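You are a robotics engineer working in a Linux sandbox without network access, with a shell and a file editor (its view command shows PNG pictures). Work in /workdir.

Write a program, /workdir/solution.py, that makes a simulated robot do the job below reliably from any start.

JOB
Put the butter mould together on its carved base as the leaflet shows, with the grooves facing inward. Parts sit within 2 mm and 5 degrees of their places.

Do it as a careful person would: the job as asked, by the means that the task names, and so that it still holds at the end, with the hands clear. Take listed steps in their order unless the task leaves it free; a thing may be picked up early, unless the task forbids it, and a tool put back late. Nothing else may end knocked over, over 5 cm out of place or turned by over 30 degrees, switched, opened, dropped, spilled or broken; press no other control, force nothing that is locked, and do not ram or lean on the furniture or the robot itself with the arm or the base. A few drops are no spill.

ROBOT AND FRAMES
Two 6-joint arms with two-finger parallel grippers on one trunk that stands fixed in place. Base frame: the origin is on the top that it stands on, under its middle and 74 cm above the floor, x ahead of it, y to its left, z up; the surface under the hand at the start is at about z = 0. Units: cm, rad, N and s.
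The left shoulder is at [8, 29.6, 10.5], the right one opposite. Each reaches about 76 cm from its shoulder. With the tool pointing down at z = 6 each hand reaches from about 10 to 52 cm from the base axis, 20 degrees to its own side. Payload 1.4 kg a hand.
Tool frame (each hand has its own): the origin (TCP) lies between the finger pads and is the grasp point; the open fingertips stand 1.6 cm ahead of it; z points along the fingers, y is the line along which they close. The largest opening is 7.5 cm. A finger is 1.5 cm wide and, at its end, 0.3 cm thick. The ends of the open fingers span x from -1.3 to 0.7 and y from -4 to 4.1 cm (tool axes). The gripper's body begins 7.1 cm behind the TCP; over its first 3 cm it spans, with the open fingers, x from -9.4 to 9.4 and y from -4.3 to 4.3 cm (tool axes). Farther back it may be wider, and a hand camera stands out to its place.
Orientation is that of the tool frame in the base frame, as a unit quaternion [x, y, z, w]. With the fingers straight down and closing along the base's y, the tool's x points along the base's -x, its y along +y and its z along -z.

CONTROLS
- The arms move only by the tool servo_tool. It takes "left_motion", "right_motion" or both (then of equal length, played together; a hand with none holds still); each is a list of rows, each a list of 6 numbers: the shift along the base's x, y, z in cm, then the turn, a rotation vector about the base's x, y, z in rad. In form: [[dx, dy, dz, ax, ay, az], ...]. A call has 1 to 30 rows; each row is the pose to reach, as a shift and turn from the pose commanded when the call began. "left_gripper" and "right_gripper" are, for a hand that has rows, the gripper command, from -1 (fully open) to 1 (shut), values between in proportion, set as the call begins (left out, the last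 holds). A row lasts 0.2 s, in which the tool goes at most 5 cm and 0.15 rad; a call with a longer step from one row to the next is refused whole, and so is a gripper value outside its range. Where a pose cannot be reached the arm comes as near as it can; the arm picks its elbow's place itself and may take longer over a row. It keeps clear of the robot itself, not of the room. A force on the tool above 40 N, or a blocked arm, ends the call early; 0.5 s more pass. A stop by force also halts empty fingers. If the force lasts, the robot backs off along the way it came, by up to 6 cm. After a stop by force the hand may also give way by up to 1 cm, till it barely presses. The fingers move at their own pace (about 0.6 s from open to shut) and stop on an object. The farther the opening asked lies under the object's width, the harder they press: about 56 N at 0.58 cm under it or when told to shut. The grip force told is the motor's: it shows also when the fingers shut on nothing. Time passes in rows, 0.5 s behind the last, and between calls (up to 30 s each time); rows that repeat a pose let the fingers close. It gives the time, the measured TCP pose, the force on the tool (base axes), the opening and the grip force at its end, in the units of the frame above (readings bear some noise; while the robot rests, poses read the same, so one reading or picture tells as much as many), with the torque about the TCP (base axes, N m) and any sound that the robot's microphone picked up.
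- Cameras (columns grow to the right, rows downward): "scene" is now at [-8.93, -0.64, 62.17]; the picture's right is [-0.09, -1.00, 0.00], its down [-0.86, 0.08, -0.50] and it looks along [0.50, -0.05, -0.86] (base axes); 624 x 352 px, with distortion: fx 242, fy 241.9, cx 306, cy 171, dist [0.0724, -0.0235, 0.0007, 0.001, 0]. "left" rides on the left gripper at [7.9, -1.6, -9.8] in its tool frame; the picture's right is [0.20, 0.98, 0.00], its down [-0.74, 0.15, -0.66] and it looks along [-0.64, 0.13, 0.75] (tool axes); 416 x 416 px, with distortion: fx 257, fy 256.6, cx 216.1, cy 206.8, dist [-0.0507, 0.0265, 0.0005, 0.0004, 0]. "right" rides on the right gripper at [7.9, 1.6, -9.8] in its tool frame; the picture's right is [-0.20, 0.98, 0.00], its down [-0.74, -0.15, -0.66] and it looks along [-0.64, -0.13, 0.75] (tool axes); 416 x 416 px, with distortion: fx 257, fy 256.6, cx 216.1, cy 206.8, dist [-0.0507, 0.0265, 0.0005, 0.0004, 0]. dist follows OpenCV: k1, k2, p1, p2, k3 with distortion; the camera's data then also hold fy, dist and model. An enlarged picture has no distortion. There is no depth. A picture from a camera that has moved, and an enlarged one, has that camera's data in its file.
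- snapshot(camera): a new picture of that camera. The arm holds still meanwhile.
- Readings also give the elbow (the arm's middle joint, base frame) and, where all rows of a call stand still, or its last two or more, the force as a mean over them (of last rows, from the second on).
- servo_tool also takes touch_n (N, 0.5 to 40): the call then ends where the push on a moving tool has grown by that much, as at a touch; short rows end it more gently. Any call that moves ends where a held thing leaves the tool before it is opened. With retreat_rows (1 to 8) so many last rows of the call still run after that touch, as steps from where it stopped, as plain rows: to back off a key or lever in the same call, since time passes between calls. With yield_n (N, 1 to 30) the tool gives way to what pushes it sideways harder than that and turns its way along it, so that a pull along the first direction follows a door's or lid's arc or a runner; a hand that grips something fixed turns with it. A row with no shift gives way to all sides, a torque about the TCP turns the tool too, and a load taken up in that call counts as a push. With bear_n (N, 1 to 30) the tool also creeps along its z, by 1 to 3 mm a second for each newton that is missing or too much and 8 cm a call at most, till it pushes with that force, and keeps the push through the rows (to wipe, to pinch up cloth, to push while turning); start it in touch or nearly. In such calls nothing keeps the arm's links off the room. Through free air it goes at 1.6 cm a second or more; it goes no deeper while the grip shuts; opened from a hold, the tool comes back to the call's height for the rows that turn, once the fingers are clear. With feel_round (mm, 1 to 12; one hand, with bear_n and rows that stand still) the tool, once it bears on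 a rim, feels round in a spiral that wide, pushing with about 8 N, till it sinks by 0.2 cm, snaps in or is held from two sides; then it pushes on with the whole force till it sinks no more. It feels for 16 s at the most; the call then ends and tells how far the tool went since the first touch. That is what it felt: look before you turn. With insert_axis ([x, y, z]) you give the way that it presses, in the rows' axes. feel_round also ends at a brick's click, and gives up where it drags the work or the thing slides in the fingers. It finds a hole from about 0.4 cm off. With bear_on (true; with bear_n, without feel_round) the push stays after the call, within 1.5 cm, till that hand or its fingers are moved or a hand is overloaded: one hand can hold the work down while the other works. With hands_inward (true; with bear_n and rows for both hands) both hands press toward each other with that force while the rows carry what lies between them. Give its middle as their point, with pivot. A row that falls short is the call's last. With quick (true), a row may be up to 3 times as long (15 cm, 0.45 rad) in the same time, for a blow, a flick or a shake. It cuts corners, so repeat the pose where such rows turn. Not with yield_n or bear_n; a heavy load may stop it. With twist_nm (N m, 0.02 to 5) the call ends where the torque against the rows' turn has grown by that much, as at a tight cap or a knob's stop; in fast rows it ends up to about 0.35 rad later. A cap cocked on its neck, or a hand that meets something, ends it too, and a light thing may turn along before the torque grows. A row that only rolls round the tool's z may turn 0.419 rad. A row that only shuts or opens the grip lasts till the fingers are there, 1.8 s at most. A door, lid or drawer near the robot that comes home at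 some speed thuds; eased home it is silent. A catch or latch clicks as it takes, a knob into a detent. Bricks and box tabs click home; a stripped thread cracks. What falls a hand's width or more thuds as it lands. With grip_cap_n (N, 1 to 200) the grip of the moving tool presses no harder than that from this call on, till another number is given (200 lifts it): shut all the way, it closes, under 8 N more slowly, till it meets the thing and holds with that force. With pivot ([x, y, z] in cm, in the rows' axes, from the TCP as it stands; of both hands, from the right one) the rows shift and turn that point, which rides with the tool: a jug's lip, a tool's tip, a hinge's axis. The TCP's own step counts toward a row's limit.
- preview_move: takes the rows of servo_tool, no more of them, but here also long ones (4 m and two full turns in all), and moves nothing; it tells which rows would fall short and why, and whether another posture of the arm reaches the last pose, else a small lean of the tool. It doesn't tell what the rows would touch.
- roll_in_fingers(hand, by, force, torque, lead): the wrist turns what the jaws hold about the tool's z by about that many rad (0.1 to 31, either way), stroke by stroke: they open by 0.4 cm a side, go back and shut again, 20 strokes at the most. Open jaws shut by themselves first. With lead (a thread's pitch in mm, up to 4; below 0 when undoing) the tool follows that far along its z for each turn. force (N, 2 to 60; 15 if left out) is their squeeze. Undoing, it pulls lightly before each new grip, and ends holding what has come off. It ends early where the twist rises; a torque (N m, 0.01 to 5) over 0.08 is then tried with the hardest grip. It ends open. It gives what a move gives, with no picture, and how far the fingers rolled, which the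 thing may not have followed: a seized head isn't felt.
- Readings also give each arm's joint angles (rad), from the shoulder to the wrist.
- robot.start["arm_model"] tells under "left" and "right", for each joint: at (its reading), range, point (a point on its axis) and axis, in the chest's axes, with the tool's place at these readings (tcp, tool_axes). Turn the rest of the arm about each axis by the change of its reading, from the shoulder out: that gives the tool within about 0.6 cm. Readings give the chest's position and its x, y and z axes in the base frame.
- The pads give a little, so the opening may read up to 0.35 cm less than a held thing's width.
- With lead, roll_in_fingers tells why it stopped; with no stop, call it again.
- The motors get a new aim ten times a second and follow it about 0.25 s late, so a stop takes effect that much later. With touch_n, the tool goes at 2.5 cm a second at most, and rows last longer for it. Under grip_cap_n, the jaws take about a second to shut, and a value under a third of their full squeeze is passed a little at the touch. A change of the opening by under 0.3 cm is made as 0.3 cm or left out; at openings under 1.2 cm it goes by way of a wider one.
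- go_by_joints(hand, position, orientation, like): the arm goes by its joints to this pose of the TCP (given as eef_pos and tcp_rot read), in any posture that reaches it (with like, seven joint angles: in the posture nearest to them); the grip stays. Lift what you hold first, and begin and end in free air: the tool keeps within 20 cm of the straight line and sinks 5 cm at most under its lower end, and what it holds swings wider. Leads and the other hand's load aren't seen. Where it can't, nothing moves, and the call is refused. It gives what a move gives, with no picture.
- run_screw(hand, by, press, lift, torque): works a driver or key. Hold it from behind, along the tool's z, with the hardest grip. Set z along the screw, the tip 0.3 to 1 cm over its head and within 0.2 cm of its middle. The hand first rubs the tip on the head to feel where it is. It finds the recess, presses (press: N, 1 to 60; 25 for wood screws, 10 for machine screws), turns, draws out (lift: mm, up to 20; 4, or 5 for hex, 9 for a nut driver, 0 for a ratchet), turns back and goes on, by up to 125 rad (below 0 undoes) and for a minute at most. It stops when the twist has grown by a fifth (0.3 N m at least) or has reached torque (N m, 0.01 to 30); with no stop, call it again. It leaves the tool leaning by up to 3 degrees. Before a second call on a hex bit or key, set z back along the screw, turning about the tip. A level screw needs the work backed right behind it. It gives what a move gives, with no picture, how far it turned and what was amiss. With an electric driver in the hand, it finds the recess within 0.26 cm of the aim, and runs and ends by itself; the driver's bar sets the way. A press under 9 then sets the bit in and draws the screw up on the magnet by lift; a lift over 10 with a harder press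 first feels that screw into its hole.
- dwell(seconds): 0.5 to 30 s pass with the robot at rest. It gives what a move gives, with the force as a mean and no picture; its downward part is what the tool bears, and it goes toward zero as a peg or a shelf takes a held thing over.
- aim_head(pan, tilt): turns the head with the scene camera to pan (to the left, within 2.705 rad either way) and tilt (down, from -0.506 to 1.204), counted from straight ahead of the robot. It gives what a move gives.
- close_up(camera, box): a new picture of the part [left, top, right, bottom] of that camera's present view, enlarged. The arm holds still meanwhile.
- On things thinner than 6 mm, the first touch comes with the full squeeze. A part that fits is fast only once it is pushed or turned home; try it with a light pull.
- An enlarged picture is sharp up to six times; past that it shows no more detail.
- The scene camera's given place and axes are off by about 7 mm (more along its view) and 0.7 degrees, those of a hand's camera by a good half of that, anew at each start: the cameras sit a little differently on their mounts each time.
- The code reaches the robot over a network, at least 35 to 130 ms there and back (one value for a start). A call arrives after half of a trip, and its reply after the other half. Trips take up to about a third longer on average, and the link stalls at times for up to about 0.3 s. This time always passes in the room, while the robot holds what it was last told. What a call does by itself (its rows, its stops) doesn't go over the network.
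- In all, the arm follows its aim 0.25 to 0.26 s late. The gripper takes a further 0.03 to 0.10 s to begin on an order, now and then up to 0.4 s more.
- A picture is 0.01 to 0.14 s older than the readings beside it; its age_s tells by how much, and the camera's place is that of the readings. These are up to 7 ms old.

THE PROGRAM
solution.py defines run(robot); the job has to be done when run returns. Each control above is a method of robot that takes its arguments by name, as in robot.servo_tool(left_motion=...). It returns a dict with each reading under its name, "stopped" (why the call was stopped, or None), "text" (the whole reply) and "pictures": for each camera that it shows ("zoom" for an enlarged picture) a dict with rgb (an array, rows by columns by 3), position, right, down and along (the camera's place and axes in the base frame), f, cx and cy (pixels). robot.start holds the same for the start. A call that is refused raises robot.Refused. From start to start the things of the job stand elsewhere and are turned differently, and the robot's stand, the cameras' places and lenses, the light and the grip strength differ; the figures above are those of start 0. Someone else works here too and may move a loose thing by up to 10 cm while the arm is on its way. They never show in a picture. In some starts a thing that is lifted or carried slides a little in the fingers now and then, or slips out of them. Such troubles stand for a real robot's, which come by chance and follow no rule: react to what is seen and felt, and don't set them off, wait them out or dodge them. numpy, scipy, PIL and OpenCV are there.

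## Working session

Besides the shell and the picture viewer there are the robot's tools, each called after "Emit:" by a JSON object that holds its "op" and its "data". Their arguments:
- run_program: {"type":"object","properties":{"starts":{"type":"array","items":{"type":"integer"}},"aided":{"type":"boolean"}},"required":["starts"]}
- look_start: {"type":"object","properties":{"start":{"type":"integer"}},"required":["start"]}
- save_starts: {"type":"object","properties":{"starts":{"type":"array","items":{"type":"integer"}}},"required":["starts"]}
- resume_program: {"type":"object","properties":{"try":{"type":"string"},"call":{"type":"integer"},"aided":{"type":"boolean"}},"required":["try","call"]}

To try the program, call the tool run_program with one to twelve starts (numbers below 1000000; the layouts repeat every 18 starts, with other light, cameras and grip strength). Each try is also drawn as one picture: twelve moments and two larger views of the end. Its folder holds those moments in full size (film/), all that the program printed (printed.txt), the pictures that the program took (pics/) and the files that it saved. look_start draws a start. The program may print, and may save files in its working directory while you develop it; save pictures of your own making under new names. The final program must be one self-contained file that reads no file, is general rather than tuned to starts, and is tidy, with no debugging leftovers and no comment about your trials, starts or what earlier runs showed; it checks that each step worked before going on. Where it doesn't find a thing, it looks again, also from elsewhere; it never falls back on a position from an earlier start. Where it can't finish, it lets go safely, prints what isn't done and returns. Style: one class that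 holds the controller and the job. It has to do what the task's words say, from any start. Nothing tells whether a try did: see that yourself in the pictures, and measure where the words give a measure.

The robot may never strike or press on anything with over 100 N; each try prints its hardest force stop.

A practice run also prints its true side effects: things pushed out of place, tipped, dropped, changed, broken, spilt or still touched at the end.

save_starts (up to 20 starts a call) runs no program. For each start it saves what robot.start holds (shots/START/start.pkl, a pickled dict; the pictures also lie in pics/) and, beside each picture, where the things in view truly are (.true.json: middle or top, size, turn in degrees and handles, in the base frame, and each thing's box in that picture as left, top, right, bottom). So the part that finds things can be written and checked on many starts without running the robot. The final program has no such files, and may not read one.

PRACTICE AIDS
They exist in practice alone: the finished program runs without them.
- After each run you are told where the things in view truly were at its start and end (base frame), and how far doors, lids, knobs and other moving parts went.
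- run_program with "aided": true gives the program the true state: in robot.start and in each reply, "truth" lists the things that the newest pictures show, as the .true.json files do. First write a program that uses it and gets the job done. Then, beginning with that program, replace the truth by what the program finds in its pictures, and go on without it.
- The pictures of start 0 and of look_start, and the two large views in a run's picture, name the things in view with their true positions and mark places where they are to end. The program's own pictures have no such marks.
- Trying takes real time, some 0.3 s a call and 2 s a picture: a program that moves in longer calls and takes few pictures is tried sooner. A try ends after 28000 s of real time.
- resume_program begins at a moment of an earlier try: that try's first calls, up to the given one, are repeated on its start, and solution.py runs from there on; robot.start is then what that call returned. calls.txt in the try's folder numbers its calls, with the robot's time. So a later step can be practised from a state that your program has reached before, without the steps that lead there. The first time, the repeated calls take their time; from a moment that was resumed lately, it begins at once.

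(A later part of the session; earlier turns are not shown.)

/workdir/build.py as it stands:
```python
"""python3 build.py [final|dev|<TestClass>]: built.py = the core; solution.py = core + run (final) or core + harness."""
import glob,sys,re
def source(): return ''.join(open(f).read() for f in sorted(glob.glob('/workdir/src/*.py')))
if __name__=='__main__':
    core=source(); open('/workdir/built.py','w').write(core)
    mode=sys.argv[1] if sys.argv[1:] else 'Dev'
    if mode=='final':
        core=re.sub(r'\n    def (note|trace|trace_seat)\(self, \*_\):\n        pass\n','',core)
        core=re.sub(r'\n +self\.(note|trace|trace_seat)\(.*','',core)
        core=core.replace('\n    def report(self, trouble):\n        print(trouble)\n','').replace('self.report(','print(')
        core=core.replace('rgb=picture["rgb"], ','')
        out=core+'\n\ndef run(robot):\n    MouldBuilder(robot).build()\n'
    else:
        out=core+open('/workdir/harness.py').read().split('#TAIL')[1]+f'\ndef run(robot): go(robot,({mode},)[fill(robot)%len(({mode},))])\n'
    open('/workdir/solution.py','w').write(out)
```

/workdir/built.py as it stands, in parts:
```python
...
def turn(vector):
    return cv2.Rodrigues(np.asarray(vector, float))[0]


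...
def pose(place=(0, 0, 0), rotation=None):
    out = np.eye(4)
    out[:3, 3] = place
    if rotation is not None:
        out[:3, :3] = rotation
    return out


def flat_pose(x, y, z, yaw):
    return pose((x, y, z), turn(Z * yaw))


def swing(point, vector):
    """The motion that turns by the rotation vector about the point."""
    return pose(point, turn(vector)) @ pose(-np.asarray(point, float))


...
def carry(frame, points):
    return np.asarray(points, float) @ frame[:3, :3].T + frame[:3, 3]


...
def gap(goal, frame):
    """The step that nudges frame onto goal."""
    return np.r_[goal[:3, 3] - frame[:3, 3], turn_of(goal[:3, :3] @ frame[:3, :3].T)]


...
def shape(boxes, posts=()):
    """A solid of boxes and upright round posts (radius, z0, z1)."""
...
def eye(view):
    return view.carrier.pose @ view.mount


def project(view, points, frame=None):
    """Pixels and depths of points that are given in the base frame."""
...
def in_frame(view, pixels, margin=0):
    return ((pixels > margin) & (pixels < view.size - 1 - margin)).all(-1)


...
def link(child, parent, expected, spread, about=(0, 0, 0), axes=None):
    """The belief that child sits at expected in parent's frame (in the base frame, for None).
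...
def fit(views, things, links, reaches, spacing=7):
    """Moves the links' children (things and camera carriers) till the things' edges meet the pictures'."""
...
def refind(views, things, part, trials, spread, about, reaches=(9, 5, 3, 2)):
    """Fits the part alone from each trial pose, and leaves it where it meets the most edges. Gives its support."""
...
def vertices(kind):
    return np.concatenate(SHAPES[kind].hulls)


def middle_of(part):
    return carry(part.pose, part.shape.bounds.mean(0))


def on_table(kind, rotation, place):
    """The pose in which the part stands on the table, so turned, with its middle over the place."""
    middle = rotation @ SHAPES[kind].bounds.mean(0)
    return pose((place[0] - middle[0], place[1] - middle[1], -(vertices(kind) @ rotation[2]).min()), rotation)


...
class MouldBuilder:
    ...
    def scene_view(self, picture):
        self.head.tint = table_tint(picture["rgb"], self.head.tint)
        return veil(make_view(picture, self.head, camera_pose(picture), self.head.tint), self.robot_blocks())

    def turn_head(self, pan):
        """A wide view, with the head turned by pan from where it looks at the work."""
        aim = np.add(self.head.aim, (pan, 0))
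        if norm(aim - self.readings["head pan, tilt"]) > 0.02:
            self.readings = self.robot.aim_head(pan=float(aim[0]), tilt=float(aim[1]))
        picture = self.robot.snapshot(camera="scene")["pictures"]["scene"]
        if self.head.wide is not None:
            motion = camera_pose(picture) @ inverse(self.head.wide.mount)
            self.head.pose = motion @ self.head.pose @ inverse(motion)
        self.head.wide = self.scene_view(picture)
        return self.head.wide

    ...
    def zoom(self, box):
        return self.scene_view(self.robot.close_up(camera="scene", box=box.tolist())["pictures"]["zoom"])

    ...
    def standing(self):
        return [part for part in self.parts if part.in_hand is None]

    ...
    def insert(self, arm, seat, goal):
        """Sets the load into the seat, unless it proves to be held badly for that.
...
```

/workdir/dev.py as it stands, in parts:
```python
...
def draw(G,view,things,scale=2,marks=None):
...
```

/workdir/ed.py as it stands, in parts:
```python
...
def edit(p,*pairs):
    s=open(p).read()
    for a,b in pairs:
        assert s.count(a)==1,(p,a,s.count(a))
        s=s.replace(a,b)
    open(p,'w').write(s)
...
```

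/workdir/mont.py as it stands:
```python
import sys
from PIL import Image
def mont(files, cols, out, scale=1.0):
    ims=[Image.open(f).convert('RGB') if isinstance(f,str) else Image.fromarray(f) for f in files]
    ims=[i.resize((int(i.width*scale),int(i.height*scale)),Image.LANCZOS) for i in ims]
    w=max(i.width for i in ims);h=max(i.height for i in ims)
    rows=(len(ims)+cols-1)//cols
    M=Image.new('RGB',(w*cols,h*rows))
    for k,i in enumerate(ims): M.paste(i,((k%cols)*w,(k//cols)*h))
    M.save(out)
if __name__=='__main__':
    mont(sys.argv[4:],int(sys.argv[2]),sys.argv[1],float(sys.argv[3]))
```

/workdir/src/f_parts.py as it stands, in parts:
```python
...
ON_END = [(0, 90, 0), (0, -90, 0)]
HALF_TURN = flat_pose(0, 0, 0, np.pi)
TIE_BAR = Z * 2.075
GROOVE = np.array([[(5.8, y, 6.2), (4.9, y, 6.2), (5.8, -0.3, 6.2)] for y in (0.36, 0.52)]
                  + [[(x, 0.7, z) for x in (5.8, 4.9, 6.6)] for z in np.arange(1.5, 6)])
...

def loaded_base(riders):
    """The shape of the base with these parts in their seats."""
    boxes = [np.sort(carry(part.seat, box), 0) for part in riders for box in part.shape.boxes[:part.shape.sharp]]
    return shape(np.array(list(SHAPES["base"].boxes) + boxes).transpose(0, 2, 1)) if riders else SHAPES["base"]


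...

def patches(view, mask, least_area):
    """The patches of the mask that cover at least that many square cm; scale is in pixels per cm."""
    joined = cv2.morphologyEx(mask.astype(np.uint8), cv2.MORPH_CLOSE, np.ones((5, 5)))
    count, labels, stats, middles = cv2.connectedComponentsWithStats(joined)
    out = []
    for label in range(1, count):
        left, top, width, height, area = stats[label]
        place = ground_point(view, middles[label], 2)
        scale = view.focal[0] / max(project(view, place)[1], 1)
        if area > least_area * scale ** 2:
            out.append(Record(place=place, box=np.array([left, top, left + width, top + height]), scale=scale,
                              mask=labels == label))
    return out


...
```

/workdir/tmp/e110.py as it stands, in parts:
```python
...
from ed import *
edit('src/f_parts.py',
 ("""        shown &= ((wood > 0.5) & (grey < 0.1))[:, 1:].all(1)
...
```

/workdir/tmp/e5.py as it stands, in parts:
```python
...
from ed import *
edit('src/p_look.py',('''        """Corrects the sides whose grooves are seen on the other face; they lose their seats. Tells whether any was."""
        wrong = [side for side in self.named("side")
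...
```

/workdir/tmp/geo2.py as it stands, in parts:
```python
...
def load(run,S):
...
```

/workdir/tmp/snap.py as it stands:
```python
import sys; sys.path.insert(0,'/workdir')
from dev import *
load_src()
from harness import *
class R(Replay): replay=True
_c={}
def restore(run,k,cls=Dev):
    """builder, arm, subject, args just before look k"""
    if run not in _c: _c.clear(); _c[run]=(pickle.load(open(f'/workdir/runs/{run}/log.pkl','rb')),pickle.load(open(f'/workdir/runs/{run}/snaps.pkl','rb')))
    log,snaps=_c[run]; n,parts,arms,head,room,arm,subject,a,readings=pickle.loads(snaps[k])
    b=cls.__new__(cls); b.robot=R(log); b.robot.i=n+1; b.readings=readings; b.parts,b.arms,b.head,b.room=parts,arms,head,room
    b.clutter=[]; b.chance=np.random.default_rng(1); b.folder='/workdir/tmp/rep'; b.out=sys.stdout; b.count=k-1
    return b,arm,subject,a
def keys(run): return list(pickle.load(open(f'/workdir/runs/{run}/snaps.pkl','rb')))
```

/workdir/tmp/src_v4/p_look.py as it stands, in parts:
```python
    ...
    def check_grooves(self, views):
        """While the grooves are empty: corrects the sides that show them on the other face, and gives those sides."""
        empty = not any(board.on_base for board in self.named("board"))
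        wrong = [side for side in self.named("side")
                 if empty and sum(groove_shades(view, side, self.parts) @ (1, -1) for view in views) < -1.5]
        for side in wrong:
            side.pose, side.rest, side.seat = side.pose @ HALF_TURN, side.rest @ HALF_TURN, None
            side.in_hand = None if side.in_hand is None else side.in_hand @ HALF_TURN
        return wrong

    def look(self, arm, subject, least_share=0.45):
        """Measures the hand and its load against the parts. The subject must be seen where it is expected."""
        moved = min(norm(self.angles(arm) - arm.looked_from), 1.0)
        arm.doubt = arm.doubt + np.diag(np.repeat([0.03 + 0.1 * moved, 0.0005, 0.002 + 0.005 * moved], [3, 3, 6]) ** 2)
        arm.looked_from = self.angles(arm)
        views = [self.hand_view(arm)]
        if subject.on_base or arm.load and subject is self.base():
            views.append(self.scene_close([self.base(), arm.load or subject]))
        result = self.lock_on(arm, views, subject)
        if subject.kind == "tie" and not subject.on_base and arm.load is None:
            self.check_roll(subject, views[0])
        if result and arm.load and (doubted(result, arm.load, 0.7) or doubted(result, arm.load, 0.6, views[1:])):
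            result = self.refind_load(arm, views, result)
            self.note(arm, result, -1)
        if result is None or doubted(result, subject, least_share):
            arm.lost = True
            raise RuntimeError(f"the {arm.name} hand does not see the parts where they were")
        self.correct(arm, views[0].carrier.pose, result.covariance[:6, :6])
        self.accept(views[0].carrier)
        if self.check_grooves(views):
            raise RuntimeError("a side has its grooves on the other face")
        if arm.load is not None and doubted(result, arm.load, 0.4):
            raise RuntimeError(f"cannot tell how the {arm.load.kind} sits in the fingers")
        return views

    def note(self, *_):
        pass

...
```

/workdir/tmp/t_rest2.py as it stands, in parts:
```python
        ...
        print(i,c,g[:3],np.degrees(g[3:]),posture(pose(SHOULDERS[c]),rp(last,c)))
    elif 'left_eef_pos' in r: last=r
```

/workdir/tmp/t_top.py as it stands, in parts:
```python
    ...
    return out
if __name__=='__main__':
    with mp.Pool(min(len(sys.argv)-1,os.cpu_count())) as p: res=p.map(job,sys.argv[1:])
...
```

```bash
cd /workdir && cat src/h_grips.py src/o_plan.py
```

```text
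# ---------------------------------------------------------------- grips and seats

PAD = TIP - Z * 0.5
SPARE = 2.0
HOVER = 3.5
RIM = 7.6
HOLDS = {"base": [(Y, 5.84, (0, 0, z), 0) for z in (2.1, 2.3)],
         "side": [(Y, 1.4, (x, 0, 5), abs(x) / 3.5) for x in (-3.5, 0, 3.5)]
         + [(Z, 6.2, (x, 0, 3.1), 2) for x in (-4, 4)],
         "board": [(X, 0.8, (0, y, 4.4), abs(y) / 1.5) for y in (-1.5, 0, 1.5)]
         + [(Z, 5.4, (0, y, 2.7), 2) for y in (-2.3, 2.3)] + [(Y, 6.9, (0, 0, 4.2), 4)],
         "tie": [(X, 1.1, (0, 0, z), 0) for z in (2.2, 2.4, 2.6)] + [(X, 1.1, (0, y, 1.9), 1) for y in (-3.8, 0, 3.8)]
         + [(Z, 1.2, (0, y, 2), 2) for y in (-3, 0, 3)],
         "plunger": [(turn(Z * a * DEG) @ X, 3.0, (0, 0, 7.1), 0) for a in range(0, 180, 20)]
         + [(Z, 1.25, (x, y, 0.62), 3) for x in (-4.4, 4.4) for y in (-2, 2)]}
SEATS = {"side": [flat_pose(0, -3.7, 1.4, 0), flat_pose(0, 3.7, 1.4, np.pi)],
         "board": [pose((5.8, 0, 2.2)), pose((-5.8, 0, 2.2))],
         "tie": [pose((7.4, 0, 5.8)), pose((-7.4, 0, 5.8))],
         "plunger": [pose((0, 0, 2.2))]}
DEPTHS = {"base": 1.5, "side": 0.8, "board": 5.4, "tie": 1.4, "plunger": 5.4}
CLEAN_FIT = {"side": 0.72, "board": 0.72, "tie": 0.88, "plunger": 0.62}
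TIPPED = {"side": Y * 90 * DEG, "board": X * 90 * DEG, "tie": X * 90 * DEG, "plunger": X * 101 * DEG}
TWISTS = (0, 20, -20, 40, -40, 55, -55)


def opening_for(width):
    return np.minimum(width + np.where(width < 5, SPARE, 1.15), FULL_OPENING)


def sunk(frames, thin, half):
    """The tool poses, shifted across a flat part till the fingertips are all but level with its far face."""
    tips = finger_balls(0)
    tips = tips[tips[:, 2] > 0]
    down = np.sign(frames[:, :3, 2] @ thin + 1e-6)[:, None] * thin
    return np.array([pose(way * (half - 0.05 - (carry(frame, tips[:, :3]) @ way + tips[:, 3]).max())) @ frame
                     for frame, way in zip(frames, down)])


def grips_of(kind):
    """Tool poses in the part's frame, from all round each hold (closing axis, width, pads' place, cost)."""
    tools, widths, costs = [], [], []
    part = Record(pose=np.eye(4), shape=SHAPES[kind])
    pad = np.array([(x, 0, z, 1) for x in np.linspace(-0.55, 0.7, 6) for z in TIP[2] - np.arange(0.05, 1.2, 0.1)])
    size = part.shape.bounds[1] - part.shape.bounds[0]
    for closing, width, place, cost in HOLDS[kind]:
        ways = [turn(closing * a * DEG) @ (Y if closing[2] else Z) for a in np.arange(0, 360, 7.5)]
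        frames = np.array([pose(place, np.c_[np.cross(y, z), y, z]) @ pose(-PAD)
                           for z in ways for y in (closing, -closing)])
        if size.min() < 2 and not closing[size.argmin()]:
            frames = sunk(frames, np.eye(3)[size.argmin()], size.min() / 2)
        spheres = hand_balls(opening_for(width))
        touching = (box_distance((pad @ frames.transpose(0, 2, 1))[..., None, :3], part.shape.boxes).min(2) < 0).mean(1)
        usable = (clearance(frames, spheres, [part]) > 0) & (touching > (0.27 if cost < 2 else 0.15))
        tools += list(frames[usable])
        widths += [width] * usable.sum()
        costs += list(cost + 0.5 * (1 - touching[usable]))
    tools = np.array(tools)
    return Record(tools=tools, pads=(tools @ pose(PAD))[:, :3, 3], widths=np.array(widths), costs=np.array(costs))


GRIPS = {kind: grips_of(kind) for kind in HOLDS}


def present_grip(part):
    return Record(tools=inverse(part.in_hand)[None], widths=np.array([part.width]), costs=np.zeros(1))


def backed_off(tools, distance):
    """The tool poses, drawn back and up in the plane of the fingers."""
    closing = tools[..., :3, 1]
    out = tools.copy()
    out[..., :3, 3] += distance * unit(Z - tools[..., :3, 2] - closing[..., 2:] * closing)
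    return out


def alike(kind, frame):
    """The poses in which a part looks the same."""
    return [frame] if kind in ("base", "side") else [frame, frame @ HALF_TURN]


def nearest(kind, seat, frame):
    return min(alike(kind, seat), key=lambda same: norm(gap(frame, same)[3:]))


def misfit(kind, frame, seat):
    """How far a part is seen from the seat, where 1 is the limit. Heights are seen less exactly than places."""
    middle = pose(SHAPES[kind].bounds.mean(0))
    error = gap(frame @ middle, nearest(kind, seat, frame) @ middle)
    return max(abs(error[0]) / 0.2, abs(error[1]) / 0.3, abs(error[2]) / 0.5, norm(error[3:]) / (5 * DEG))

    # ------------------------------------------------------------ planning

    def named(self, kind):
        return [part for part in self.parts if part.kind == kind]

    def base(self):
        return self.named("base")[0]

    def from_rim(self, points):
        """How far inside the known table the points lie."""
        cells = np.clip((points[..., :2] - MAP_CORNER) / CELL, 0, np.subtract(MAP_SIZE, 1)).astype(int)
        return self.inland[cells[..., 1], cells[..., 0]]

    def effort(self, arm, stations, margin):
        """What it costs to pass through these sets of tool poses.

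        It is more near the joints' limits, when slanted, and where the hand's camera looks past the table;
        also with the wrist near the other arm, or wrist or camera low at the table's rim, where other things may stand.
        """
        free = leeway(self.angles_for(arm, np.array(stations))).min(0)
        tools = stations[0]
        wrists, cameras = tools[..., :3, 3] - 20 * tools[..., :3, 2], (tools @ arm.mount)[..., :3, 3]
        costs = 60 * np.maximum(0.25 - free, 0) ** 2 + 200 * np.maximum(margin - free, 0)
        costs += 2 * (1 + tools[..., 2, 2]) + np.maximum(1.5 * tools[..., 2, 3] - cameras[..., 2] - 1.5, 0)
        costs += 6 * ramp(np.linalg.norm(wrists[..., :2] - self.other(arm).home[:2, 3], axis=-1), 24, 16)
        costs += 6 * ramp(self.from_rim(wrists), 14, 7) * ramp(wrists[..., 2], 22, 17)
        costs += 6 * ramp(self.from_rim(cameras), 13, 8) * ramp(cameras[..., 2], 11, 7)
        return np.where(free > 0.005, costs, np.inf)

    def access(self, arm, tools, openings, lift, without, margin):
        """What it costs to stand in each tool pose, to back off from it and to rise from it by lift.

        The fingers must be free. The safety margin round the hand's body and the arm may be used up, at a price.
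        """
        stations = [tools, backed_off(tools, HOVER), lifted(tools, lift)]
        costs, other = self.effort(arm, stations, margin), self.other(arm)
        things = self.obstacles(arm, without) + self.body(other, self.folded(other))
        for opening, station in itertools.product(np.unique(openings), stations):
            chosen = np.flatnonzero(np.isfinite(costs) & (openings == opening))
            if len(chosen):
                angles = self.angles_for(arm, station[chosen])
                fingers = clearance(station[chosen], finger_balls(opening), things + self.feet(), 0)
                body, own = self.room_for(arm, angles, LIMB_BALLS[6], things), own_room(angles, hand_balls(opening))
                price = 0.5 * np.maximum(1 - np.min([fingers, body, own], 0), 0)
                price += 8 * np.maximum(-body, 0) + 3 * np.maximum(-own, 0)
                usable = (fingers > (-0.2 if arm.load else 0)) & (body > -0.8) & (own > -1.5)
                costs[chosen] += np.where(usable, price, np.inf)
        return costs

    def ways_to_take(self, arm, part, margin):
        """For each grip, the best tool pose and opening. Closing askew on a thin part turns it into line.

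        Grips like those that have led to trouble cost more.
        """
        grips = GRIPS[part.kind]
        ways = Record(grips=grips, costs=np.full(len(grips.costs), np.inf), tools=grips.tools.copy(),
                      openings=grips.widths.copy())
        others = [other for other in self.parts if other is not part] + self.room + self.fixtures()
        for twist in TWISTS:
            frames = np.array([swing(place, Z * twist * DEG) for place in carry(part.pose, grips.pads)]) @ part.pose
            tools = frames @ grips.tools
            openings = np.minimum(opening_for(grips.widths) + abs(twist) / 12, FULL_OPENING)
            costs = self.access(arm, tools, openings, 2.0, None if twist else part, margin) + grips.costs
            if twist:
                free = (grips.widths < 2) & (clearance(frames, balls(part.shape, 0), others) > 0.5)
                off_centre = np.linalg.norm(grips.pads[:, :2], axis=1)
                costs += np.where(free, 3 + abs(twist) / 15 + (1 + off_centre) * (twist / 45) ** 2, np.inf)
            for failed in self.failed_grips:
                steps = np.abs((tools - failed.tool) @ pose(PAD))[:, :3]
                same_way = (failed.arm is arm) & (steps[..., :3].max((1, 2)) < 0.3)
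                costs += (steps[..., 3].max(1) < 1.5) * (2 + 2 * same_way)
            better = costs < ways.costs
            ways.costs[better], ways.tools[better] = costs[better], tools[better]
            ways.openings[better] = openings[better]
        return ways

    def seat_costs(self, arm, part, seats, grips, margin):
        """The cost of setting the part into each of the seats with each of the grips."""
        slant = 1 + grips.tools[:, 2, 2]
        over_side = (part.kind == "tie") & (np.abs(grips.tools[:, 1, 3]) > 2.2)
        own = 8 * slant + 100 * np.maximum(slant - 0.22, 0) + 2 * grips.costs
        own[(slant >= 0.55) | over_side] = np.inf
        stations = [lifted(self.base().pose @ seat, 0.1) @ grips.tools for seat in seats]
        return np.array([own + self.access(arm, tools, grips.widths + 0.6, DEPTHS[part.kind] + 0.5, part, margin)
                         for tools in stations])

    def resting_places(self, part):
        """Poses on bare table, where the part can be put down to be taken in another way."""
        cells = np.argwhere(cv2.erode(self.bare, disc(norm(part.shape.bounds[1, :2]) + 1)))[:, ::-1]
        places = cell_place(self.chance.permutation(cells))
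        reach = np.min([np.linalg.norm(places - arm.root[:2, 3], axis=1) for arm in self.arms], 0)
        rests = [np.eye(3)]
        if part.rest[2, 2] < 0.9:
            rests += [part.rest[:3, :3], turn(TIPPED[part.kind]), turn(-TIPPED[part.kind])]
        frames = np.array([on_table(part.kind, turn(Z * self.chance.uniform(0, 7)) @ rests[k % len(rests)], place)
                           for k, place in enumerate(places[(reach > 16) & (reach < 55) & (places[:, 0] > 8)][:600])])
        frames = frames.reshape(-1, 4, 4)
        others = self.room + self.fixtures() + [other for other in self.parts if other is not part]
        return frames[clearance(frames, balls(part.shape, 0), others) > 4]

    def rest_costs(self, arm, places, grips, margin):
        """The cost of each grip at each resting place, with only the table in the way.

        Places cost more if they are crowded, close to the robot's body or near the rim of the known table.
        """
        costs = np.full((len(places), len(grips.tools)), np.inf)
        stances = np.unique(places[:, 2].round(2), axis=0, return_inverse=True)[1].ravel()
        for stance in set(stances):
            rows = np.flatnonzero(stances == stance)
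            free = np.flatnonzero(clearance(places[rows[0]] @ grips.tools, hand_balls(4), [], 0) > 0.02)
            tools = places[rows, None] @ grips.tools[free]
            costs[np.ix_(rows, free)] = self.effort(arm, [tools, lifted(tools, 4)], margin) + grips.costs[free]
        apart = np.min([np.linalg.norm(places[:, :2, 3] - part.pose[:2, 3], axis=1) for part in self.parts], 0)
        crowding = np.interp(apart, (8, 20, 60), (1.2, 0, 0.6)) + np.interp(places[:, 0, 3], (16, 24), (2, 0))
        crowding += np.interp(np.linalg.norm(places[:, :2, 3] - arm.root[:2, 3], axis=1), (17, 25), (3, 0))
        return costs + (crowding + np.interp(self.from_rim(places[:, :3, 3]), (10, 22), (3, 0)))[:, None]

    def onward_costs(self, part, seats, places):
        """For each resting place, the cost of bringing the part on to a seat, by way of more such places if need be."""
        grips = GRIPS[part.kind]
        resting = np.hstack([self.rest_costs(arm, places, grips, 0.12) for arm in self.arms])
        holding = np.hstack([self.seat_costs(arm, part, seats, grips, 0.08).min(0) for arm in self.arms])
        for _ in range(3):
            onward = (resting + holding).min(1)
            holding = np.minimum(holding, (resting + onward[:, None]).min(0, initial=np.inf) + REGRIP)
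        return onward

    def plan(self, part, seats, arms, margin, direct=True):
        """The best way to bring the part to one of the seats or, failing that, to a resting place."""
        seats, turned = zip(*[(seat, same) for seat in seats for same in alike(part.kind, seat)])
        choices = []
        for arm in arms:
            if arm.load is part:
                choices.append((arm, Record(grips=present_grip(part), costs=[0], tools=[self.tool(arm)], openings=[0])))
            else:
                choices.append((arm, self.ways_to_take(arm, part, margin)))

        def best(arm, ways, costs, goals, labels):
            row, grip = np.unravel_index((costs + ways.costs).argmin(), costs.shape)
            return Record(cost=costs[row, grip] + ways.costs[grip], arm=arm, tool=ways.tools[grip], row=row,
                          opening=ways.openings[grip], grip=ways.grips.tools[grip], width=ways.grips.widths[grip],
                          goal=goals[row], seat=labels[row])

        options = [best(arm, ways, self.seat_costs(arm, part, turned, ways.grips, margin), turned, seats)
                   for arm, ways in choices if direct]
        detour = part.kind != "base" and all(option.cost > REGRIP for option in options)
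        places = self.resting_places(part) if detour else []
        if len(places):
            onward = self.onward_costs(part, turned, places)[:, None] + REGRIP
            for arm, ways in choices:
                costs = self.rest_costs(arm, places, ways.grips, margin) + onward
                for _ in range(30):
                    option = best(arm, ways, costs, places, [None] * len(places))
                    tools, openings = (option.goal @ option.grip)[None], np.array([option.width + 1])
                    if self.access(arm, tools, openings, 4, part, margin)[0] < np.inf:
                        options.append(option)
                        break
                    costs[option.row] = np.inf
        return min(options, key=lambda option: option.cost, default=Record(cost=np.inf))

    def ways_to_slide(self, arm, part):
        """For each free direction, the cheapest push of the shut fingertips through the part's middle."""
        middle, spheres = middle_of(part) * (1, 1, 0), hand_balls(0)
        outward = unit((middle - arm.root[:3, 3]) * (1, 1, 0))
        down = pose(middle, np.c_[-outward, np.cross(Z, outward), -Z])
        hands = [swing(middle, np.cross(outward, Z) * tilt) @ down @ pose(-TIP, turn(Z * roll * DEG))
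                 for tilt in (0, 0.25, 0.5, 0.75) for roll in (0, 90, 180, 270)]
        hands = np.array([lifted(hand, 0.2 - clearance(hand[None], spheres, [], 0)[0]) for hand in hands])
        others = self.room + self.fixtures() + [other for other in self.parts if other is not part]
        for way in [turn(Z * angle * DEG) @ X for angle in range(0, 360, 20)]:
            places = np.array([pose(way * SLIDE * share) @ part.rest for share in (0, 0.3, 0.6, 1)])
            free = clearance(places, balls(part.shape, 0), others)
            if free.min() < min(free[0] - 0.1, 1):
                continue
            behind = np.array([pose(-way * distance) @ hands for distance in np.arange(1, 14, 0.5)])
            clear = clearance(behind.reshape(-1, 4, 4), spheres, [part]).reshape(len(behind), -1) > 0.6
            tools, shut = behind[clear.argmax(0), np.arange(len(hands))], np.zeros(len(hands))
            costs = sum(self.access(arm, pose(way * SLIDE * share) @ tools, shut, 2, part if share else None, 0.07)
                        for share in (0, 0.5, 1)) / 3
            taking = min(self.rest_costs(taker, places[-1:], GRIPS[part.kind], 0.12).min() for taker in self.arms)
            place_cost = min(taking, 15) + 0.3 * max(norm(middle + way * SLIDE - arm.root[:3, 3]) - 40, 0) - free[-1]
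            yield Record(cost=costs.min() + place_cost, arm=arm, tool=tools[costs.argmin()], way=way)

    def awkwardness(self, frame):
        """What the hardest seat costs, by reach alone, if the base stands in this pose."""
        arm, worst = min(self.arms, key=lambda arm: norm(arm.home[:3, 3] - frame[:3, 3])), 0
        for kind, seat in [(kind, seat) for kind in SEATS for seat in SEATS[kind]]:
            grips = GRIPS[kind].tools[(GRIPS[kind].tools[:, 2, 2] < -0.7) & (GRIPS[kind].costs < 0.9)]
            tools = np.array([frame @ same @ grips for same in alike(kind, seat)])
            costs = self.effort(arm, [tools, backed_off(tools, HOVER), lifted(tools, DEPTHS[kind] + 1)], 0.1)
            worst = max(worst, (costs + 8 * (1 + grips[:, 2, 2])).min())
        return min(worst, 20)

    def handier_place(self):
        """Where a seat is awkward to reach: a better pose for the empty base, close to where it first stood."""
        base = self.base()
        now = self.awkwardness(base.pose)
        if now < 2.5 or any(part.on_base or part.in_hand is not None for part in self.parts):
            return None
        others = self.room + self.fixtures() + [part for part in self.parts if part is not base]
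        options = [(now - 1, None)]
        for shift, way, yaw in itertools.product((2, 3.6), np.arange(12) * 30 * DEG, np.arange(-20, 21, 10) * DEG):
            place = nudge(self.first_place, np.r_[turn(Z * way) @ X * shift, Z * yaw])
            path = np.array([blend(base.pose, place, share) for share in (0.25, 0.5, 0.75, 1)])
            free = clearance(path, balls(base.shape, 0), others)
            if free.min() > 1:
                options.append((self.awkwardness(place) + 0.05 * shift + 0.5 * abs(yaw) + 0.2 * (5 - free[-1]), place))
        return min(options, key=lambda option: option[0])[1]
```

```bash
cd /workdir && cp -r src tmp/src_v5pre && python3 - <<'E'
from ed import edit
edit('src/f_parts.py',
('HALF_TURN = flat_pose(0, 0, 0, np.pi)\n','HALF_TURN = flat_pose(0, 0, 0, np.pi)\nUPENDED = swing(Z * 3.1, Y * np.pi)\n'),
('''def loaded_base(riders):''','''def turn_over(part, flip):
    """Corrects a part that proves to be turned by flip from the pose that it was taken to have."""
    part.pose, part.rest, part.seat = part.pose @ flip, part.rest @ flip, None
    part.in_hand = None if part.in_hand is None else part.in_hand @ flip


def loaded_base(riders):'''),
('''def patches(view, mask, least_area):''','''def corner_support(views, side, known, flip):
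    """The share of the edges at a side's corners that the pictures show, if it is turned by flip."""
    trial = Record(pose=side.pose @ flip, shape=side.shape)
    bond, met = link(trial, None, trial.pose, np.repeat([0.2, 0.02], 3), Z * 3.1), [0, 0, 1, 1]
    for marks in fit(views, [trial] + [other for other in known if other is not side], [bond], (4, 2.5, 2), 3).found:
        met.extend(marks.met[marks.open & (np.abs(marks.local[:, ::2] - (0, 2.9)) > (6.79, 2.89)).all(1)])
    return np.mean(met)


def patches(view, mask, least_area):'''))
edit('src/p_look.py',
('''            side.pose, side.rest, side.seat = side.pose @ HALF_TURN, side.rest @ HALF_TURN, None
            side.in_hand = None if side.in_hand is None else side.in_hand @ HALF_TURN
        return wrong
''','''            turn_over(side, HALF_TURN)
        return wrong

    def check_steps(self, side, views):
        """Only the steps at its upper corners tell a side's top from its foot."""
        if corner_support(views, side, self.parts, UPENDED) > corner_support(views, side, self.parts, np.eye(4)) + 0.4:
            turn_over(side, UPENDED)
            raise RuntimeError("a side is the other way up")
'''),
('''            raise RuntimeError(f"cannot tell how the {arm.load.kind} sits in the fingers")
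        return views
''','''            raise RuntimeError(f"cannot tell how the {arm.load.kind} sits in the fingers")
        if (arm.load or subject).kind == "side":
            self.check_steps(arm.load or subject, views)
        return views
'''))
E
python3 build.py Dev; grep -n "survey\|TROUBLE\|TEST" runs/048_start354/dev.txt | cut -c1-150 | head -20; grep -n "look1[01][0-9] " runs/048_start354/dev.txt | cut -c1-60; echo; grep -n "survey\|TROUBLE\|TEST" runs/048_start349/dev.txt | cut -c1-260 | tail -14
```

```text
1:17 16s survey: base(42.3,18.9,1.1) board(27.4,11.8,2.7) side(42.4,41.0,3.1) side(58.6,34.0,3.1) board(34.0,6.8,2.7) plunger(62.9,25.0,4.2) tie(18.1,
15:35 60s TEST drop side 8.4
16:38 64s TROUBLE the side slipped out of the fingers
17:46 69s survey: base(42.3,18.9,1.1) board(27.4,11.8,2.7) side(42.5,41.0,3.1) board(34.0,6.8,2.7) plunger(63.1,25.0,4.2) tie(18.1,15.2,1.3) tie(33.4,
59:97 164s TROUBLE T slid side
60:106 173s survey: base(42.4,19.0,1.1) board(27.4,11.8,2.7) side(45.6,20.8,4.6)S board(34.1,6.8,2.7) plunger(63.1,25.2,4.2) tie(18.1,15.2,1.3) tie(33
147:248 409s TROUBLE the side does not go in
148:257 419s survey: base(42.4,18.9,1.1) board(27.5,11.8,2.7) side(45.6,20.7,4.6)S board(34.1,6.8,2.7) plunger(63.2,25.1,4.2) tie(18.2,15.3,1.3) tie(3
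185:316 511s TROUBLE the side does not go in
186:325 520s survey: base(42.4,19.0,1.1) board(27.5,11.8,2.7) side(45.6,20.8,4.6)S board(34.1,6.8,2.7) plunger(63.1,25.1,4.2) tie(18.2,15.3,1.3) tie(3
230:385 617s TEST drop board 10.2
231:388 620s TROUBLE the board slipped out of the fingers
232:394 624s survey: base(42.4,18.9,1.1) side(45.6,20.7,4.6)S board(34.2,6.8,2.7) plunger(63.1,25.1,4.2) tie(18.2,15.2,1.3) tie(33.6,-4.1,1.3) side(39
280:490 785s TEST drop tie 10.3
281:493 788s TROUBLE the tie slipped out of the fingers
282:500 796s survey: base(42.3,18.9,1.1) side(45.5,20.7,4.6)S board(45.3,13.8,5.0)S plunger(63.0,25.1,4.2) tie(33.5,-4.1,1.3) side(39.1,16.9,4.7)S boa
334:589 958s TROUBLE T slid tie
335:597 968s survey: base(42.3,18.9,1.1) side(45.4,20.8,4.6)S board(45.0,13.8,5.0)S plunger(63.0,25.0,4.2) tie(46.2,12.6,7.2)S side(39.1,17.0,4.5)S bo
391:711 1160s TROUBLE the tie does not go in
392:717 1166s survey: base(42.3,18.9,1.1) side(45.5,20.7,4.6)S board(45.1,13.7,4.9)S plunger(63.0,25.0,4.2) tie(46.3,12.6,7.2)S side(39.2,17.0,4.6)S b
194:336 537s   look100 l sw=0.28 hand[-1.5 -0.3 -3.0 | 0.19 
196:341 544s   look101 l sw=0.15 hand[2.4 1.6 1.7 | 0.06 0.0
197:341 544s   look102 l sw=0.15 hand[1.4 0.6 3.1 | -0.36 -0
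198:341 544s   look103 l sw=0.15 hand[2.6 1.7 1.5 | -0.12 0.
200:344 548s   look104 l sw=0.00 hand[-0.2 -0.5 -1.4 | 0.16 
201:344 548s   look105 l sw=0.12 hand[-0.2 -0.6 -1.2 | 0.13 
202:344 548s   look106 l sw=0.22 hand[-0.2 -0.6 -1.2 | 0.13 
203:344 548s   look107 l sw=0.22 hand[-0.5 -4.2 1.3 | -0.29 
204:344 548s   look108 l sw=0.22 hand[-0.2 1.9 -1.5 | 0.28 0
207:355 568s   look109 l sw=0.15 hand[-0.0 -0.5 0.3 | 0.31 -
208:355 568s   look110 l sw=-1.00 hand[-0.0 -0.5 0.3 | 0.31 
209:359 576s   look111 l sw=0.00 hand[-0.1 1.0 -0.5 | -0.03 
210:359 576s   look112 l sw=-1.00 hand[-0.1 1.0 -0.5 | -0.03
211:362 581s   look113 l sw=0.00 hand[-0.1 -0.0 -0.1 | -0.08
212:362 581s   look114 l sw=-1.00 hand[-0.1 -0.0 -0.1 | -0.0
215:366 588s   look115 l sw=0.00 hand[-0.2 -0.6 -0.5 | 0.05 
216:366 588s   look116 l sw=-1.00 hand[-0.2 -0.6 -0.5 | 0.05
218:370 592s   look117 l sw=0.00 hand[0.0 -0.1 0.1 | -0.01 -
226:375 600s   look118 l sw=0.00 hand[1.1 1.1 1.1 | -0.24 0.
228:378 604s   look119 l sw=0.00 hand[-0.4 0.4 0.2 | 0.04 0.

23:55 87s TROUBLE the side slipped out of the fingers
24:62 92s survey: base(44.6,22.8,1.2) board(18.9,23.9,2.7) tie(37.6,3.4,1.3) tie(31.5,10.2,1.3) plunger(30.7,37.8,4.2) board(26.1,2.9,2.7) side(63.7,32.1,3.1) side(50.6,49.1,3.1)
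92:177 285s TEST drop board 11.2
93:180 288s TROUBLE the board slipped out of the fingers
94:189 294s survey: base(44.6,22.7,1.2) board(18.9,23.9,2.7) tie(37.6,3.5,1.3) tie(31.5,10.2,1.3) plunger(30.7,37.7,4.2) side(46.9,25.6,4.6)S side(42.2,19.8,4.6)S board(33.1,3.0,0.4)T90
116:235 373s TROUBLE the right hand does not see the parts where they were
117:245 382s survey: base(44.5,22.7,1.2) board(49.1,19.1,5.1)S tie(37.6,3.4,1.3) tie(31.5,10.2,1.3) plunger(30.7,37.8,4.2) side(46.8,25.6,4.7)S side(42.2,19.8,4.7)S board(33.0,3.0,0.4)T90
121:250 392s TROUBLE the right hand does not see the parts where they were
122:259 399s survey: base(44.5,22.7,1.2) board(49.1,19.1,5.1)S tie(37.6,3.4,1.3) tie(31.5,10.2,1.3) plunger(30.7,37.8,4.2) side(46.8,25.6,4.7)S side(42.2,19.8,4.7)S board(33.0,3.0,0.4)T90
126:265 410s TROUBLE the right hand does not see the parts where they were
127:274 418s survey: base(44.5,22.7,1.2) board(49.1,19.1,5.1)S side(46.8,25.6,4.7)S side(42.2,19.8,4.7)S tie(37.6,3.4,1.3) plunger(30.7,37.8,4.2) tie(31.5,10.2,1.3) board(32.5,3.9,0.4)T90
132:280 435s TROUBLE the right hand does not see the parts where they were
133:289 444s survey: base(44.5,22.7,1.2) board(49.1,19.1,5.1)S side(46.8,25.6,4.7)S side(42.2,19.8,4.7)S tie(37.6,3.4,1.3) plunger(30.7,37.8,4.2) tie(31.5,10.2,1.3) board(33.1,3.0,0.4)T90
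137:294 454s TROUBLE the right hand does not see the parts where they were
```

Emit:
{"op": "resume_program", "data": {"try": "048_start354", "call": 97}}

```text
start 354: the program ran to its end; ended at 744 s after 353 calls; force stops 0; side effects: none; picture: runs/049_start354/film.png
truly, at the start (base frame, cm): carved mould base middle [43.6, 18.6, 1.1], turned 121.0 degrees; grooved mould side middle [43.6, 40.6, 3.1], turned -118.0 degrees; mould end board middle [35.3, 6.5, 2.7], turned -172.0 degrees; brass tie middle [34.8, -4.4, 1.3], turned 69.0 degrees; grooved mould side middle [59.8, 33.7, 3.1], turned -136.0 degrees; mould end board middle [28.7, 11.5, 2.7], turned -132.0 degrees; brass tie middle [19.4, 14.9, 1.3], turned -33.0 degrees; butter plunger middle [64.1, 24.8, 4.2], turned -177.0 degrees; glazed butter bowl middle [23.5, -43.3, 3.6], turned 135.0 degrees; butter mould leaflet middle [61.5, -3.4, 13.3], turned -136.0 degrees
truly, at the end (base frame, cm): carved mould base middle [43.6, 18.6, 1.1], turned 121.0 degrees; grooved mould side middle [46.8, 20.5, 4.5], turned 121.0 degrees; mould end board middle [46.6, 13.6, 4.9], turned -59.0 degrees; brass tie middle [47.4, 12.2, 7.1], turned 121.0 degrees; grooved mould side middle [40.4, 16.7, 4.5], turned -59.0 degrees; mould end board middle [40.6, 23.6, 4.9], turned -59.0 degrees; brass tie middle [39.8, 24.9, 7.1], turned 121.0 degrees; butter plunger middle [43.5, 18.6, 6.4], turned 121.0 degrees; glazed butter bowl middle [23.5, -43.3, 3.6], turned 135.0 degrees
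22 a side is the other way up
The butter mould is put together.
calls 351 real 467 cpu 37 seated 7
```

Emit:
{"op": "resume_program", "data": {"try": "048_start354", "call": 378}}

```text
start 354: the program ran to its end; ended at 1870 s after 771 calls; force stops 0; side effects: butter tie0 is still touched; picture: runs/050_start354/film.png
truly, at the start (base frame, cm): carved mould base middle [43.6, 18.6, 1.1], turned 121.0 degrees; grooved mould side middle [43.6, 40.6, 3.1], turned -118.0 degrees; mould end board middle [35.3, 6.5, 2.7], turned -172.0 degrees; brass tie middle [34.8, -4.4, 1.3], turned 69.0 degrees; grooved mould side middle [59.8, 33.7, 3.1], turned -136.0 degrees; mould end board middle [28.7, 11.5, 2.7], turned -132.0 degrees; brass tie middle [19.4, 14.9, 1.3], turned -33.0 degrees; butter plunger middle [64.1, 24.8, 4.2], turned -177.0 degrees; glazed butter bowl middle [23.5, -43.3, 3.6], turned 135.0 degrees; butter mould leaflet middle [61.5, -3.4, 13.3], turned -136.0 degrees
truly, at the end (base frame, cm): carved mould base middle [43.6, 18.5, 1.1], turned 121.0 degrees; grooved mould side middle [46.8, 20.4, 4.5], turned 121.0 degrees; mould end board middle [40.6, 23.4, 4.9], turned -59.0 degrees; brass tie middle [39.7, 24.8, 9.0], turned 121.0 degrees; grooved mould side middle [40.4, 16.6, 4.5], turned 121.0 degrees; mould end board middle [46.6, 13.5, 4.9], turned -59.0 degrees; brass tie middle [42.7, 42.6, 1.3], turned 169.0 degrees; butter plunger middle [64.1, 24.7, 4.2], turned -176.0 degrees; glazed butter bowl middle [23.5, -43.3, 3.6], turned 135.0 degrees; butter mould leaflet middle [61.5, -3.4, 13.3], turned -136.0 degrees
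17 no way to take the side from where it was
22 no way to take the side from where it was
27 no way to take the side from where it was
197 the tie does not go in
272 the tie does not go in
289 the left hand does not see the parts where they were
303 the left hand does not see the parts where they were
393 the tie does not go in
492 the tie does not go in
566 the tie does not go in
667 the tie does not go in
769 the tie does not go in
y", line 2357, in go
    try: getattr(b,job)()
         ~~~~~~~~~~~~~~^^
  File "solution.py", line 2123, in build
    stuck = self.note_setback(trouble)
  File "solution.py", line 2089, in note_setback
    self.report(trouble)
    ~~~~~~~~~~~^^^^^^^^^
  File "solution.py", line 2187, in report
    if s.lostn>=4: raise KeyError('stuck')
                   ^^^^^^^^^^^^^^^^^^^^^^^
KeyError: 'stuck'

calls 770 real 1675 cpu 83 seated 4
```

```bash
cd /workdir && sed -n 112,121p runs/048_start349/dev.txt | cut -c1-200
```

```text
226 352s   look51 l sw=0.00 hand[0.2 0.8 0.0 | 0.12 0.03 0.09] st=0.6 base:201,0.94 board:43,0.95 tie:67,1.00 tie:61,0.94 plunger:22,0.86 side:142,0.93 side:152,0.99 board:19,0.95
226 352s seat board 65 1.00 [-0.4 -0.4 0.8 | 0.03 -0.02 -0.22]
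226 352s slide board [32.89  3.07  0.4 ]
235 373s   look52 r sw=0.51 hand[-1.1 -4.8 -2.4 | -0.42 0.53 -1.95] st=0.9 base:40,0.67 tie:62,0.98 tie:26,0.63 plunger:32,0.65 side:11,1.00 side:26,0.90 board:54,0.37
235 373s TROUBLE the right hand does not see the parts where they were
245 382s survey: base(44.5,22.7,1.2) board(49.1,19.1,5.1)S tie(37.6,3.4,1.3) tie(31.5,10.2,1.3) plunger(30.7,37.8,4.2) side(46.8,25.6,4.7)S side(42.2,19.8,4.7)S board(33.0,3.0,0.4)T90
245 382s plan board at [35.68  2.41] n=1 right cost 22.2 slant 90 twist 0 pad [-0.52  2.3   2.7 ] -> rest [ 20.36 -11.14   3.45]
250 392s   look53 r sw=0.51 hand[-1.0 -10.7 -2.1 | -0.15 1.12 -0.66] st=0.8 base:57,0.62 tie:59,0.93 tie:42,0.16 plunger:20,0.33 side:11,0.33 board:41,0.42
250 392s   look54 r sw=0.61 hand[-1.0 -10.7 -2.1 | -0.15 1.12 -0.66] st=0.8 base:57,0.62 tie:59,0.93 tie:42,0.16 plunger:20,0.33 side:11,0.33 board:41,0.42
250 392s TROUBLE the right hand does not see the parts where they were
```

View /workdir/runs/048_start349/look053.jpg

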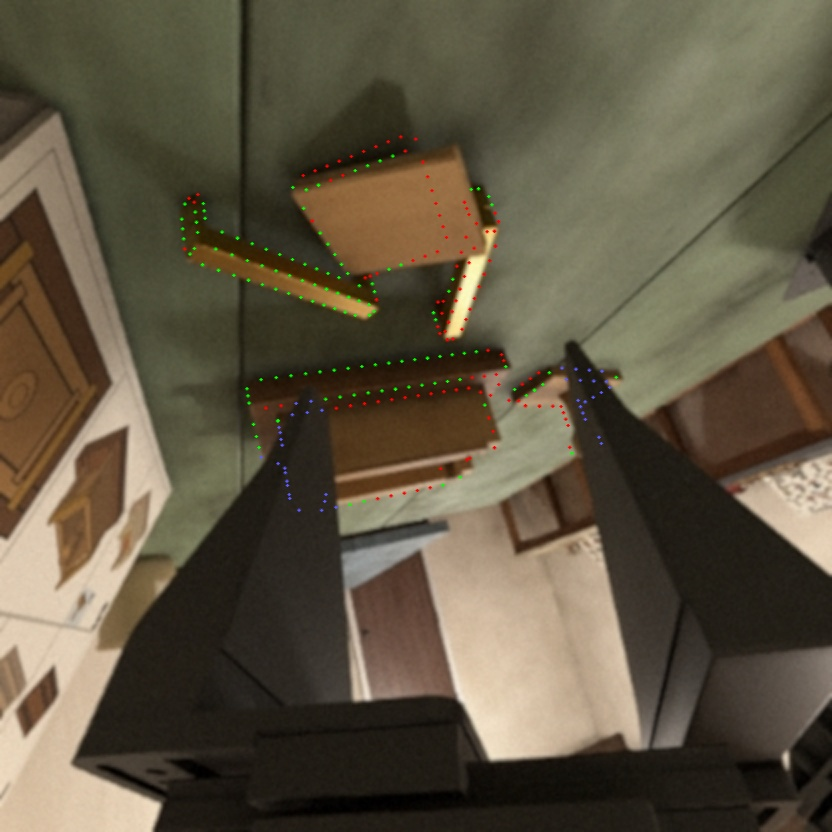

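```bash
cd /workdir && cat > tmp/t_lean.py <<'E'
import sys; sys.path.insert(0,'/workdir/tmp')
from snap import *
import snap, multiprocessing as mp, io, re
def lean(views, part, known):
    flat, middle = part.rest, part.shape.bounds.mean(0)
    spread = np.repeat([0.5, 0.02], 3)
    seen0, share0 = refind(views, known, part, [flat], spread, middle, (5, 3, 2))
    axes = [axis for axis in flat[:3, :3].T if abs(axis[2]) < 0.5]
    here = carry(flat, middle); origin = eye(views[0])[:3, 3]
    trials = []
    for axis in axes:
        for angle in (0.25, -0.25, 0.55, -0.55):
            frame = on_table(part.kind, turn(axis * angle) @ flat[:3, :3], here)
            rise = carry(frame, middle)[2] - here[2]
            trials.append(pose((origin - here) * (1, 1, 0) * rise / (origin - here)[2]) @ frame)
    seen, share = refind(views, known, part, trials, np.repeat([0.5, 0.12], 3), middle, (8, 5, 3, 2))
    g = gap(part.pose, flat); low = carry(part.pose, vertices(part.kind))[:, 2].min()
    part.pose = flat
    return seen0, round(share0, 2), seen, round(share, 2), np.degrees(g[3:]).round(0), round(low, 2)
def job(run):
    out=[]; ks=keys(run); done=set()
    for k in ks:
        b,arm,subject,a=restore(run,k); log=b.robot.log; n=b.robot.i
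        heads=[i for i in range(n) if log[i][0]=='close_up']
        if not heads: continue
        i=heads[-1]; zs=[]
        while log[i][0]=='close_up': zs.append(i); i-=1
        if log[i][0]!='snapshot' or log[i][1]['camera']!='scene' or i in done: continue
        done.add(i)
        lying=[p for p in b.parts if p.in_hand is None and not p.on_base and p.rest[2,2]<.9]
        if not lying: continue
        b.readings={**b.readings,**[e[2] for e in log[:i] if 'left_eef_pos' in e[2]][-1]}
        views=[b.scene_view(log[z][2]['pictures']['zoom']) for z in zs]
        for p in lying:
            t=time.process_time(); r=lean(views,p,b.standing()); out.append((run,i,p.kind,*r,round(time.process_time()-t,1)))
    return out
if __name__=='__main__':
    with mp.Pool(2) as p: res=p.map(job,sys.argv[1:])
    for r in res:
        for x in r: print(*x)
E
L=$(cd runs; for d in 03[0-9]_* 04[0-9]_*; do [ -f $d/snaps.pkl ] && grep -q "TEST drop\|slipped" $d/dev.txt && echo $d; done); echo $L | wc -w; time OMP_NUM_THREADS=1 python3 tmp/t_lean.py $L > tmp/lean.txt; wc -l tmp/lean.txt; awk '$7-$5>0.06' tmp/lean.txt
```

```text
20
33 tmp/lean.txt
048_start349 268 board 106 0.58 102 0.76 [ -1. -14.  -3.] -0.29 0.3
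048_start354 41 side 49 0.62 55 0.95 [-12. -10.  -0.] -0.36 0.2grep: 043_start410/dev.txt: No such file or directory

real	0m9.436s
user	0m13.121s
sys	0m2.225s
```

```bash
cd /workdir && cat tmp/lean.txt
```

```text
034_start265 152 board 63 0.89 60 0.77 [1. 2. 0.] 0.38 0.2
037_start301 34 side 287 0.9 286 0.92 [0. 1. 0.] 0.32 0.4
044_start340 51 side 280 0.96 281 0.96 [0. 0. 0.] -0.12 0.4
044_start341 57 side 269 0.99 321 1.0 [ 1. -0.  0.] 0.08 0.5
044_start346 39 side 307 0.97 311 0.97 [2. 0. 1.] 0.28 0.4
044_start348 39 side 456 0.98 457 0.99 [ 0. -1.  0.] -0.01 0.6
048_start347 147 board 190 0.97 191 0.95 [1. 0. 0.] 0.14 0.3
048_start347 208 board 154 0.97 154 0.96 [1. 0. 0.] 0.24 0.3
048_start347 308 tie 91 0.74 92 0.77 [-2.  7.  1.] -0.19 0.2
048_start347 328 tie 89 0.86 87 0.8 [ 3. -2.  1.] 0.8 0.2
048_start347 433 tie 103 0.88 103 0.8 [-11.   3.  -3.] 0.35 0.2
048_start347 449 tie 103 0.88 102 0.8 [-11.   4.  -3.] 0.34 0.2
048_start347 469 tie 105 0.88 102 0.8 [-11.   3.  -3.] 0.35 0.2
048_start347 504 tie 73 0.89 77 0.91 [-0.  0. -5.] -0.13 0.2
048_start349 183 board 178 0.72 154 0.74 [ -0. -13.  -2.] 0.22 0.4
048_start349 239 board 138 0.66 105 0.67 [ -1. -14.  -2.] -0.33 0.3
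048_start349 253 board 138 0.73 105 0.68 [ -1. -14.  -2.] -0.3 0.3
048_start349 268 board 106 0.58 102 0.76 [ -1. -14.  -3.] -0.29 0.3
048_start349 284 board 138 0.66 105 0.7 [ -1. -14.  -2.] -0.31 0.3
048_start354 41 side 49 0.62 55 0.95 [-12. -10.  -0.] -0.36 0.2
048_start354 101 side 40 0.81 55 0.84 [ 5. -2.  2.] 0.6 0.2
048_start354 496 tie 75 0.88 74 0.82 [1. 2. 0.] 0.88 0.2
048_start354 593 tie 119 0.91 120 0.76 [-10.  -1.   0.] -0.01 0.2
048_start355 150 board 44 1.0 58 1.0 [ 2.  7. -1.] 0.3 0.2
048_start355 216 board 92 0.98 103 1.0 [-1.  2. -1.] 0.52 0.2
048_start355 334 tie 196 0.99 196 0.98 [1. 1. 0.] 0.81 0.3
048_start355 392 tie 148 0.98 148 0.99 [ 2.  0. -0.] 0.73 0.2
048_start360 260 tie 140 0.97 146 0.97 [-1.  7. -1.] -0.58 0.3
048_start360 334 tie 79 1.0 74 0.99 [4. 9. 2.] -0.25 0.1
048_start361 167 board 189 0.9 192 0.84 [ 0. -1. -0.] 0.18 0.3
048_start361 229 board 237 0.73 238 0.72 [-1. -1. -0.] 0.21 0.4
048_start361 357 tie 181 0.92 178 0.91 [3. 4. 0.] 0.13 0.4
048_start361 417 tie 162 0.96 159 0.96 [ 3.  3. -0.] -0.01 0.3
```

```bash
cd /workdir && cat > tmp/t_lean2.py <<'E'
import sys; sys.path.insert(0,'/workdir/tmp')
from snap import *
import dev
G=vars(sys.modules['built'])
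b,arm,subject,a=restore('048_start349',53); log=b.robot.log
zs=[i for i in range(236,246) if log[i][0]=='close_up']
b.readings={**b.readings,**[e[2] for e in log[:239] if 'left_eef_pos' in e[2]][-1]}
views=[b.scene_view(log[z][2]['pictures']['zoom']) for z in zs]
ims=[]
for v in views:
    px=project(v,middle_of(subject))[0]
    if in_frame(v,px,20): ims.append(dev.draw(G,v,b.parts,2))
print(len(ims),subject.pose)
cv2.imwrite('tmp/lean.jpg',np.vstack(ims[:2])[...,::-1])
E
python3 tmp/t_lean2.py
```

```text
2 [[ 0.   -0.21 -0.98 35.68]
 [ 0.   -0.98  0.21  2.41]
 [-1.   -0.   -0.    0.4 ]
 [ 0.    0.    0.    1.  ]]
```

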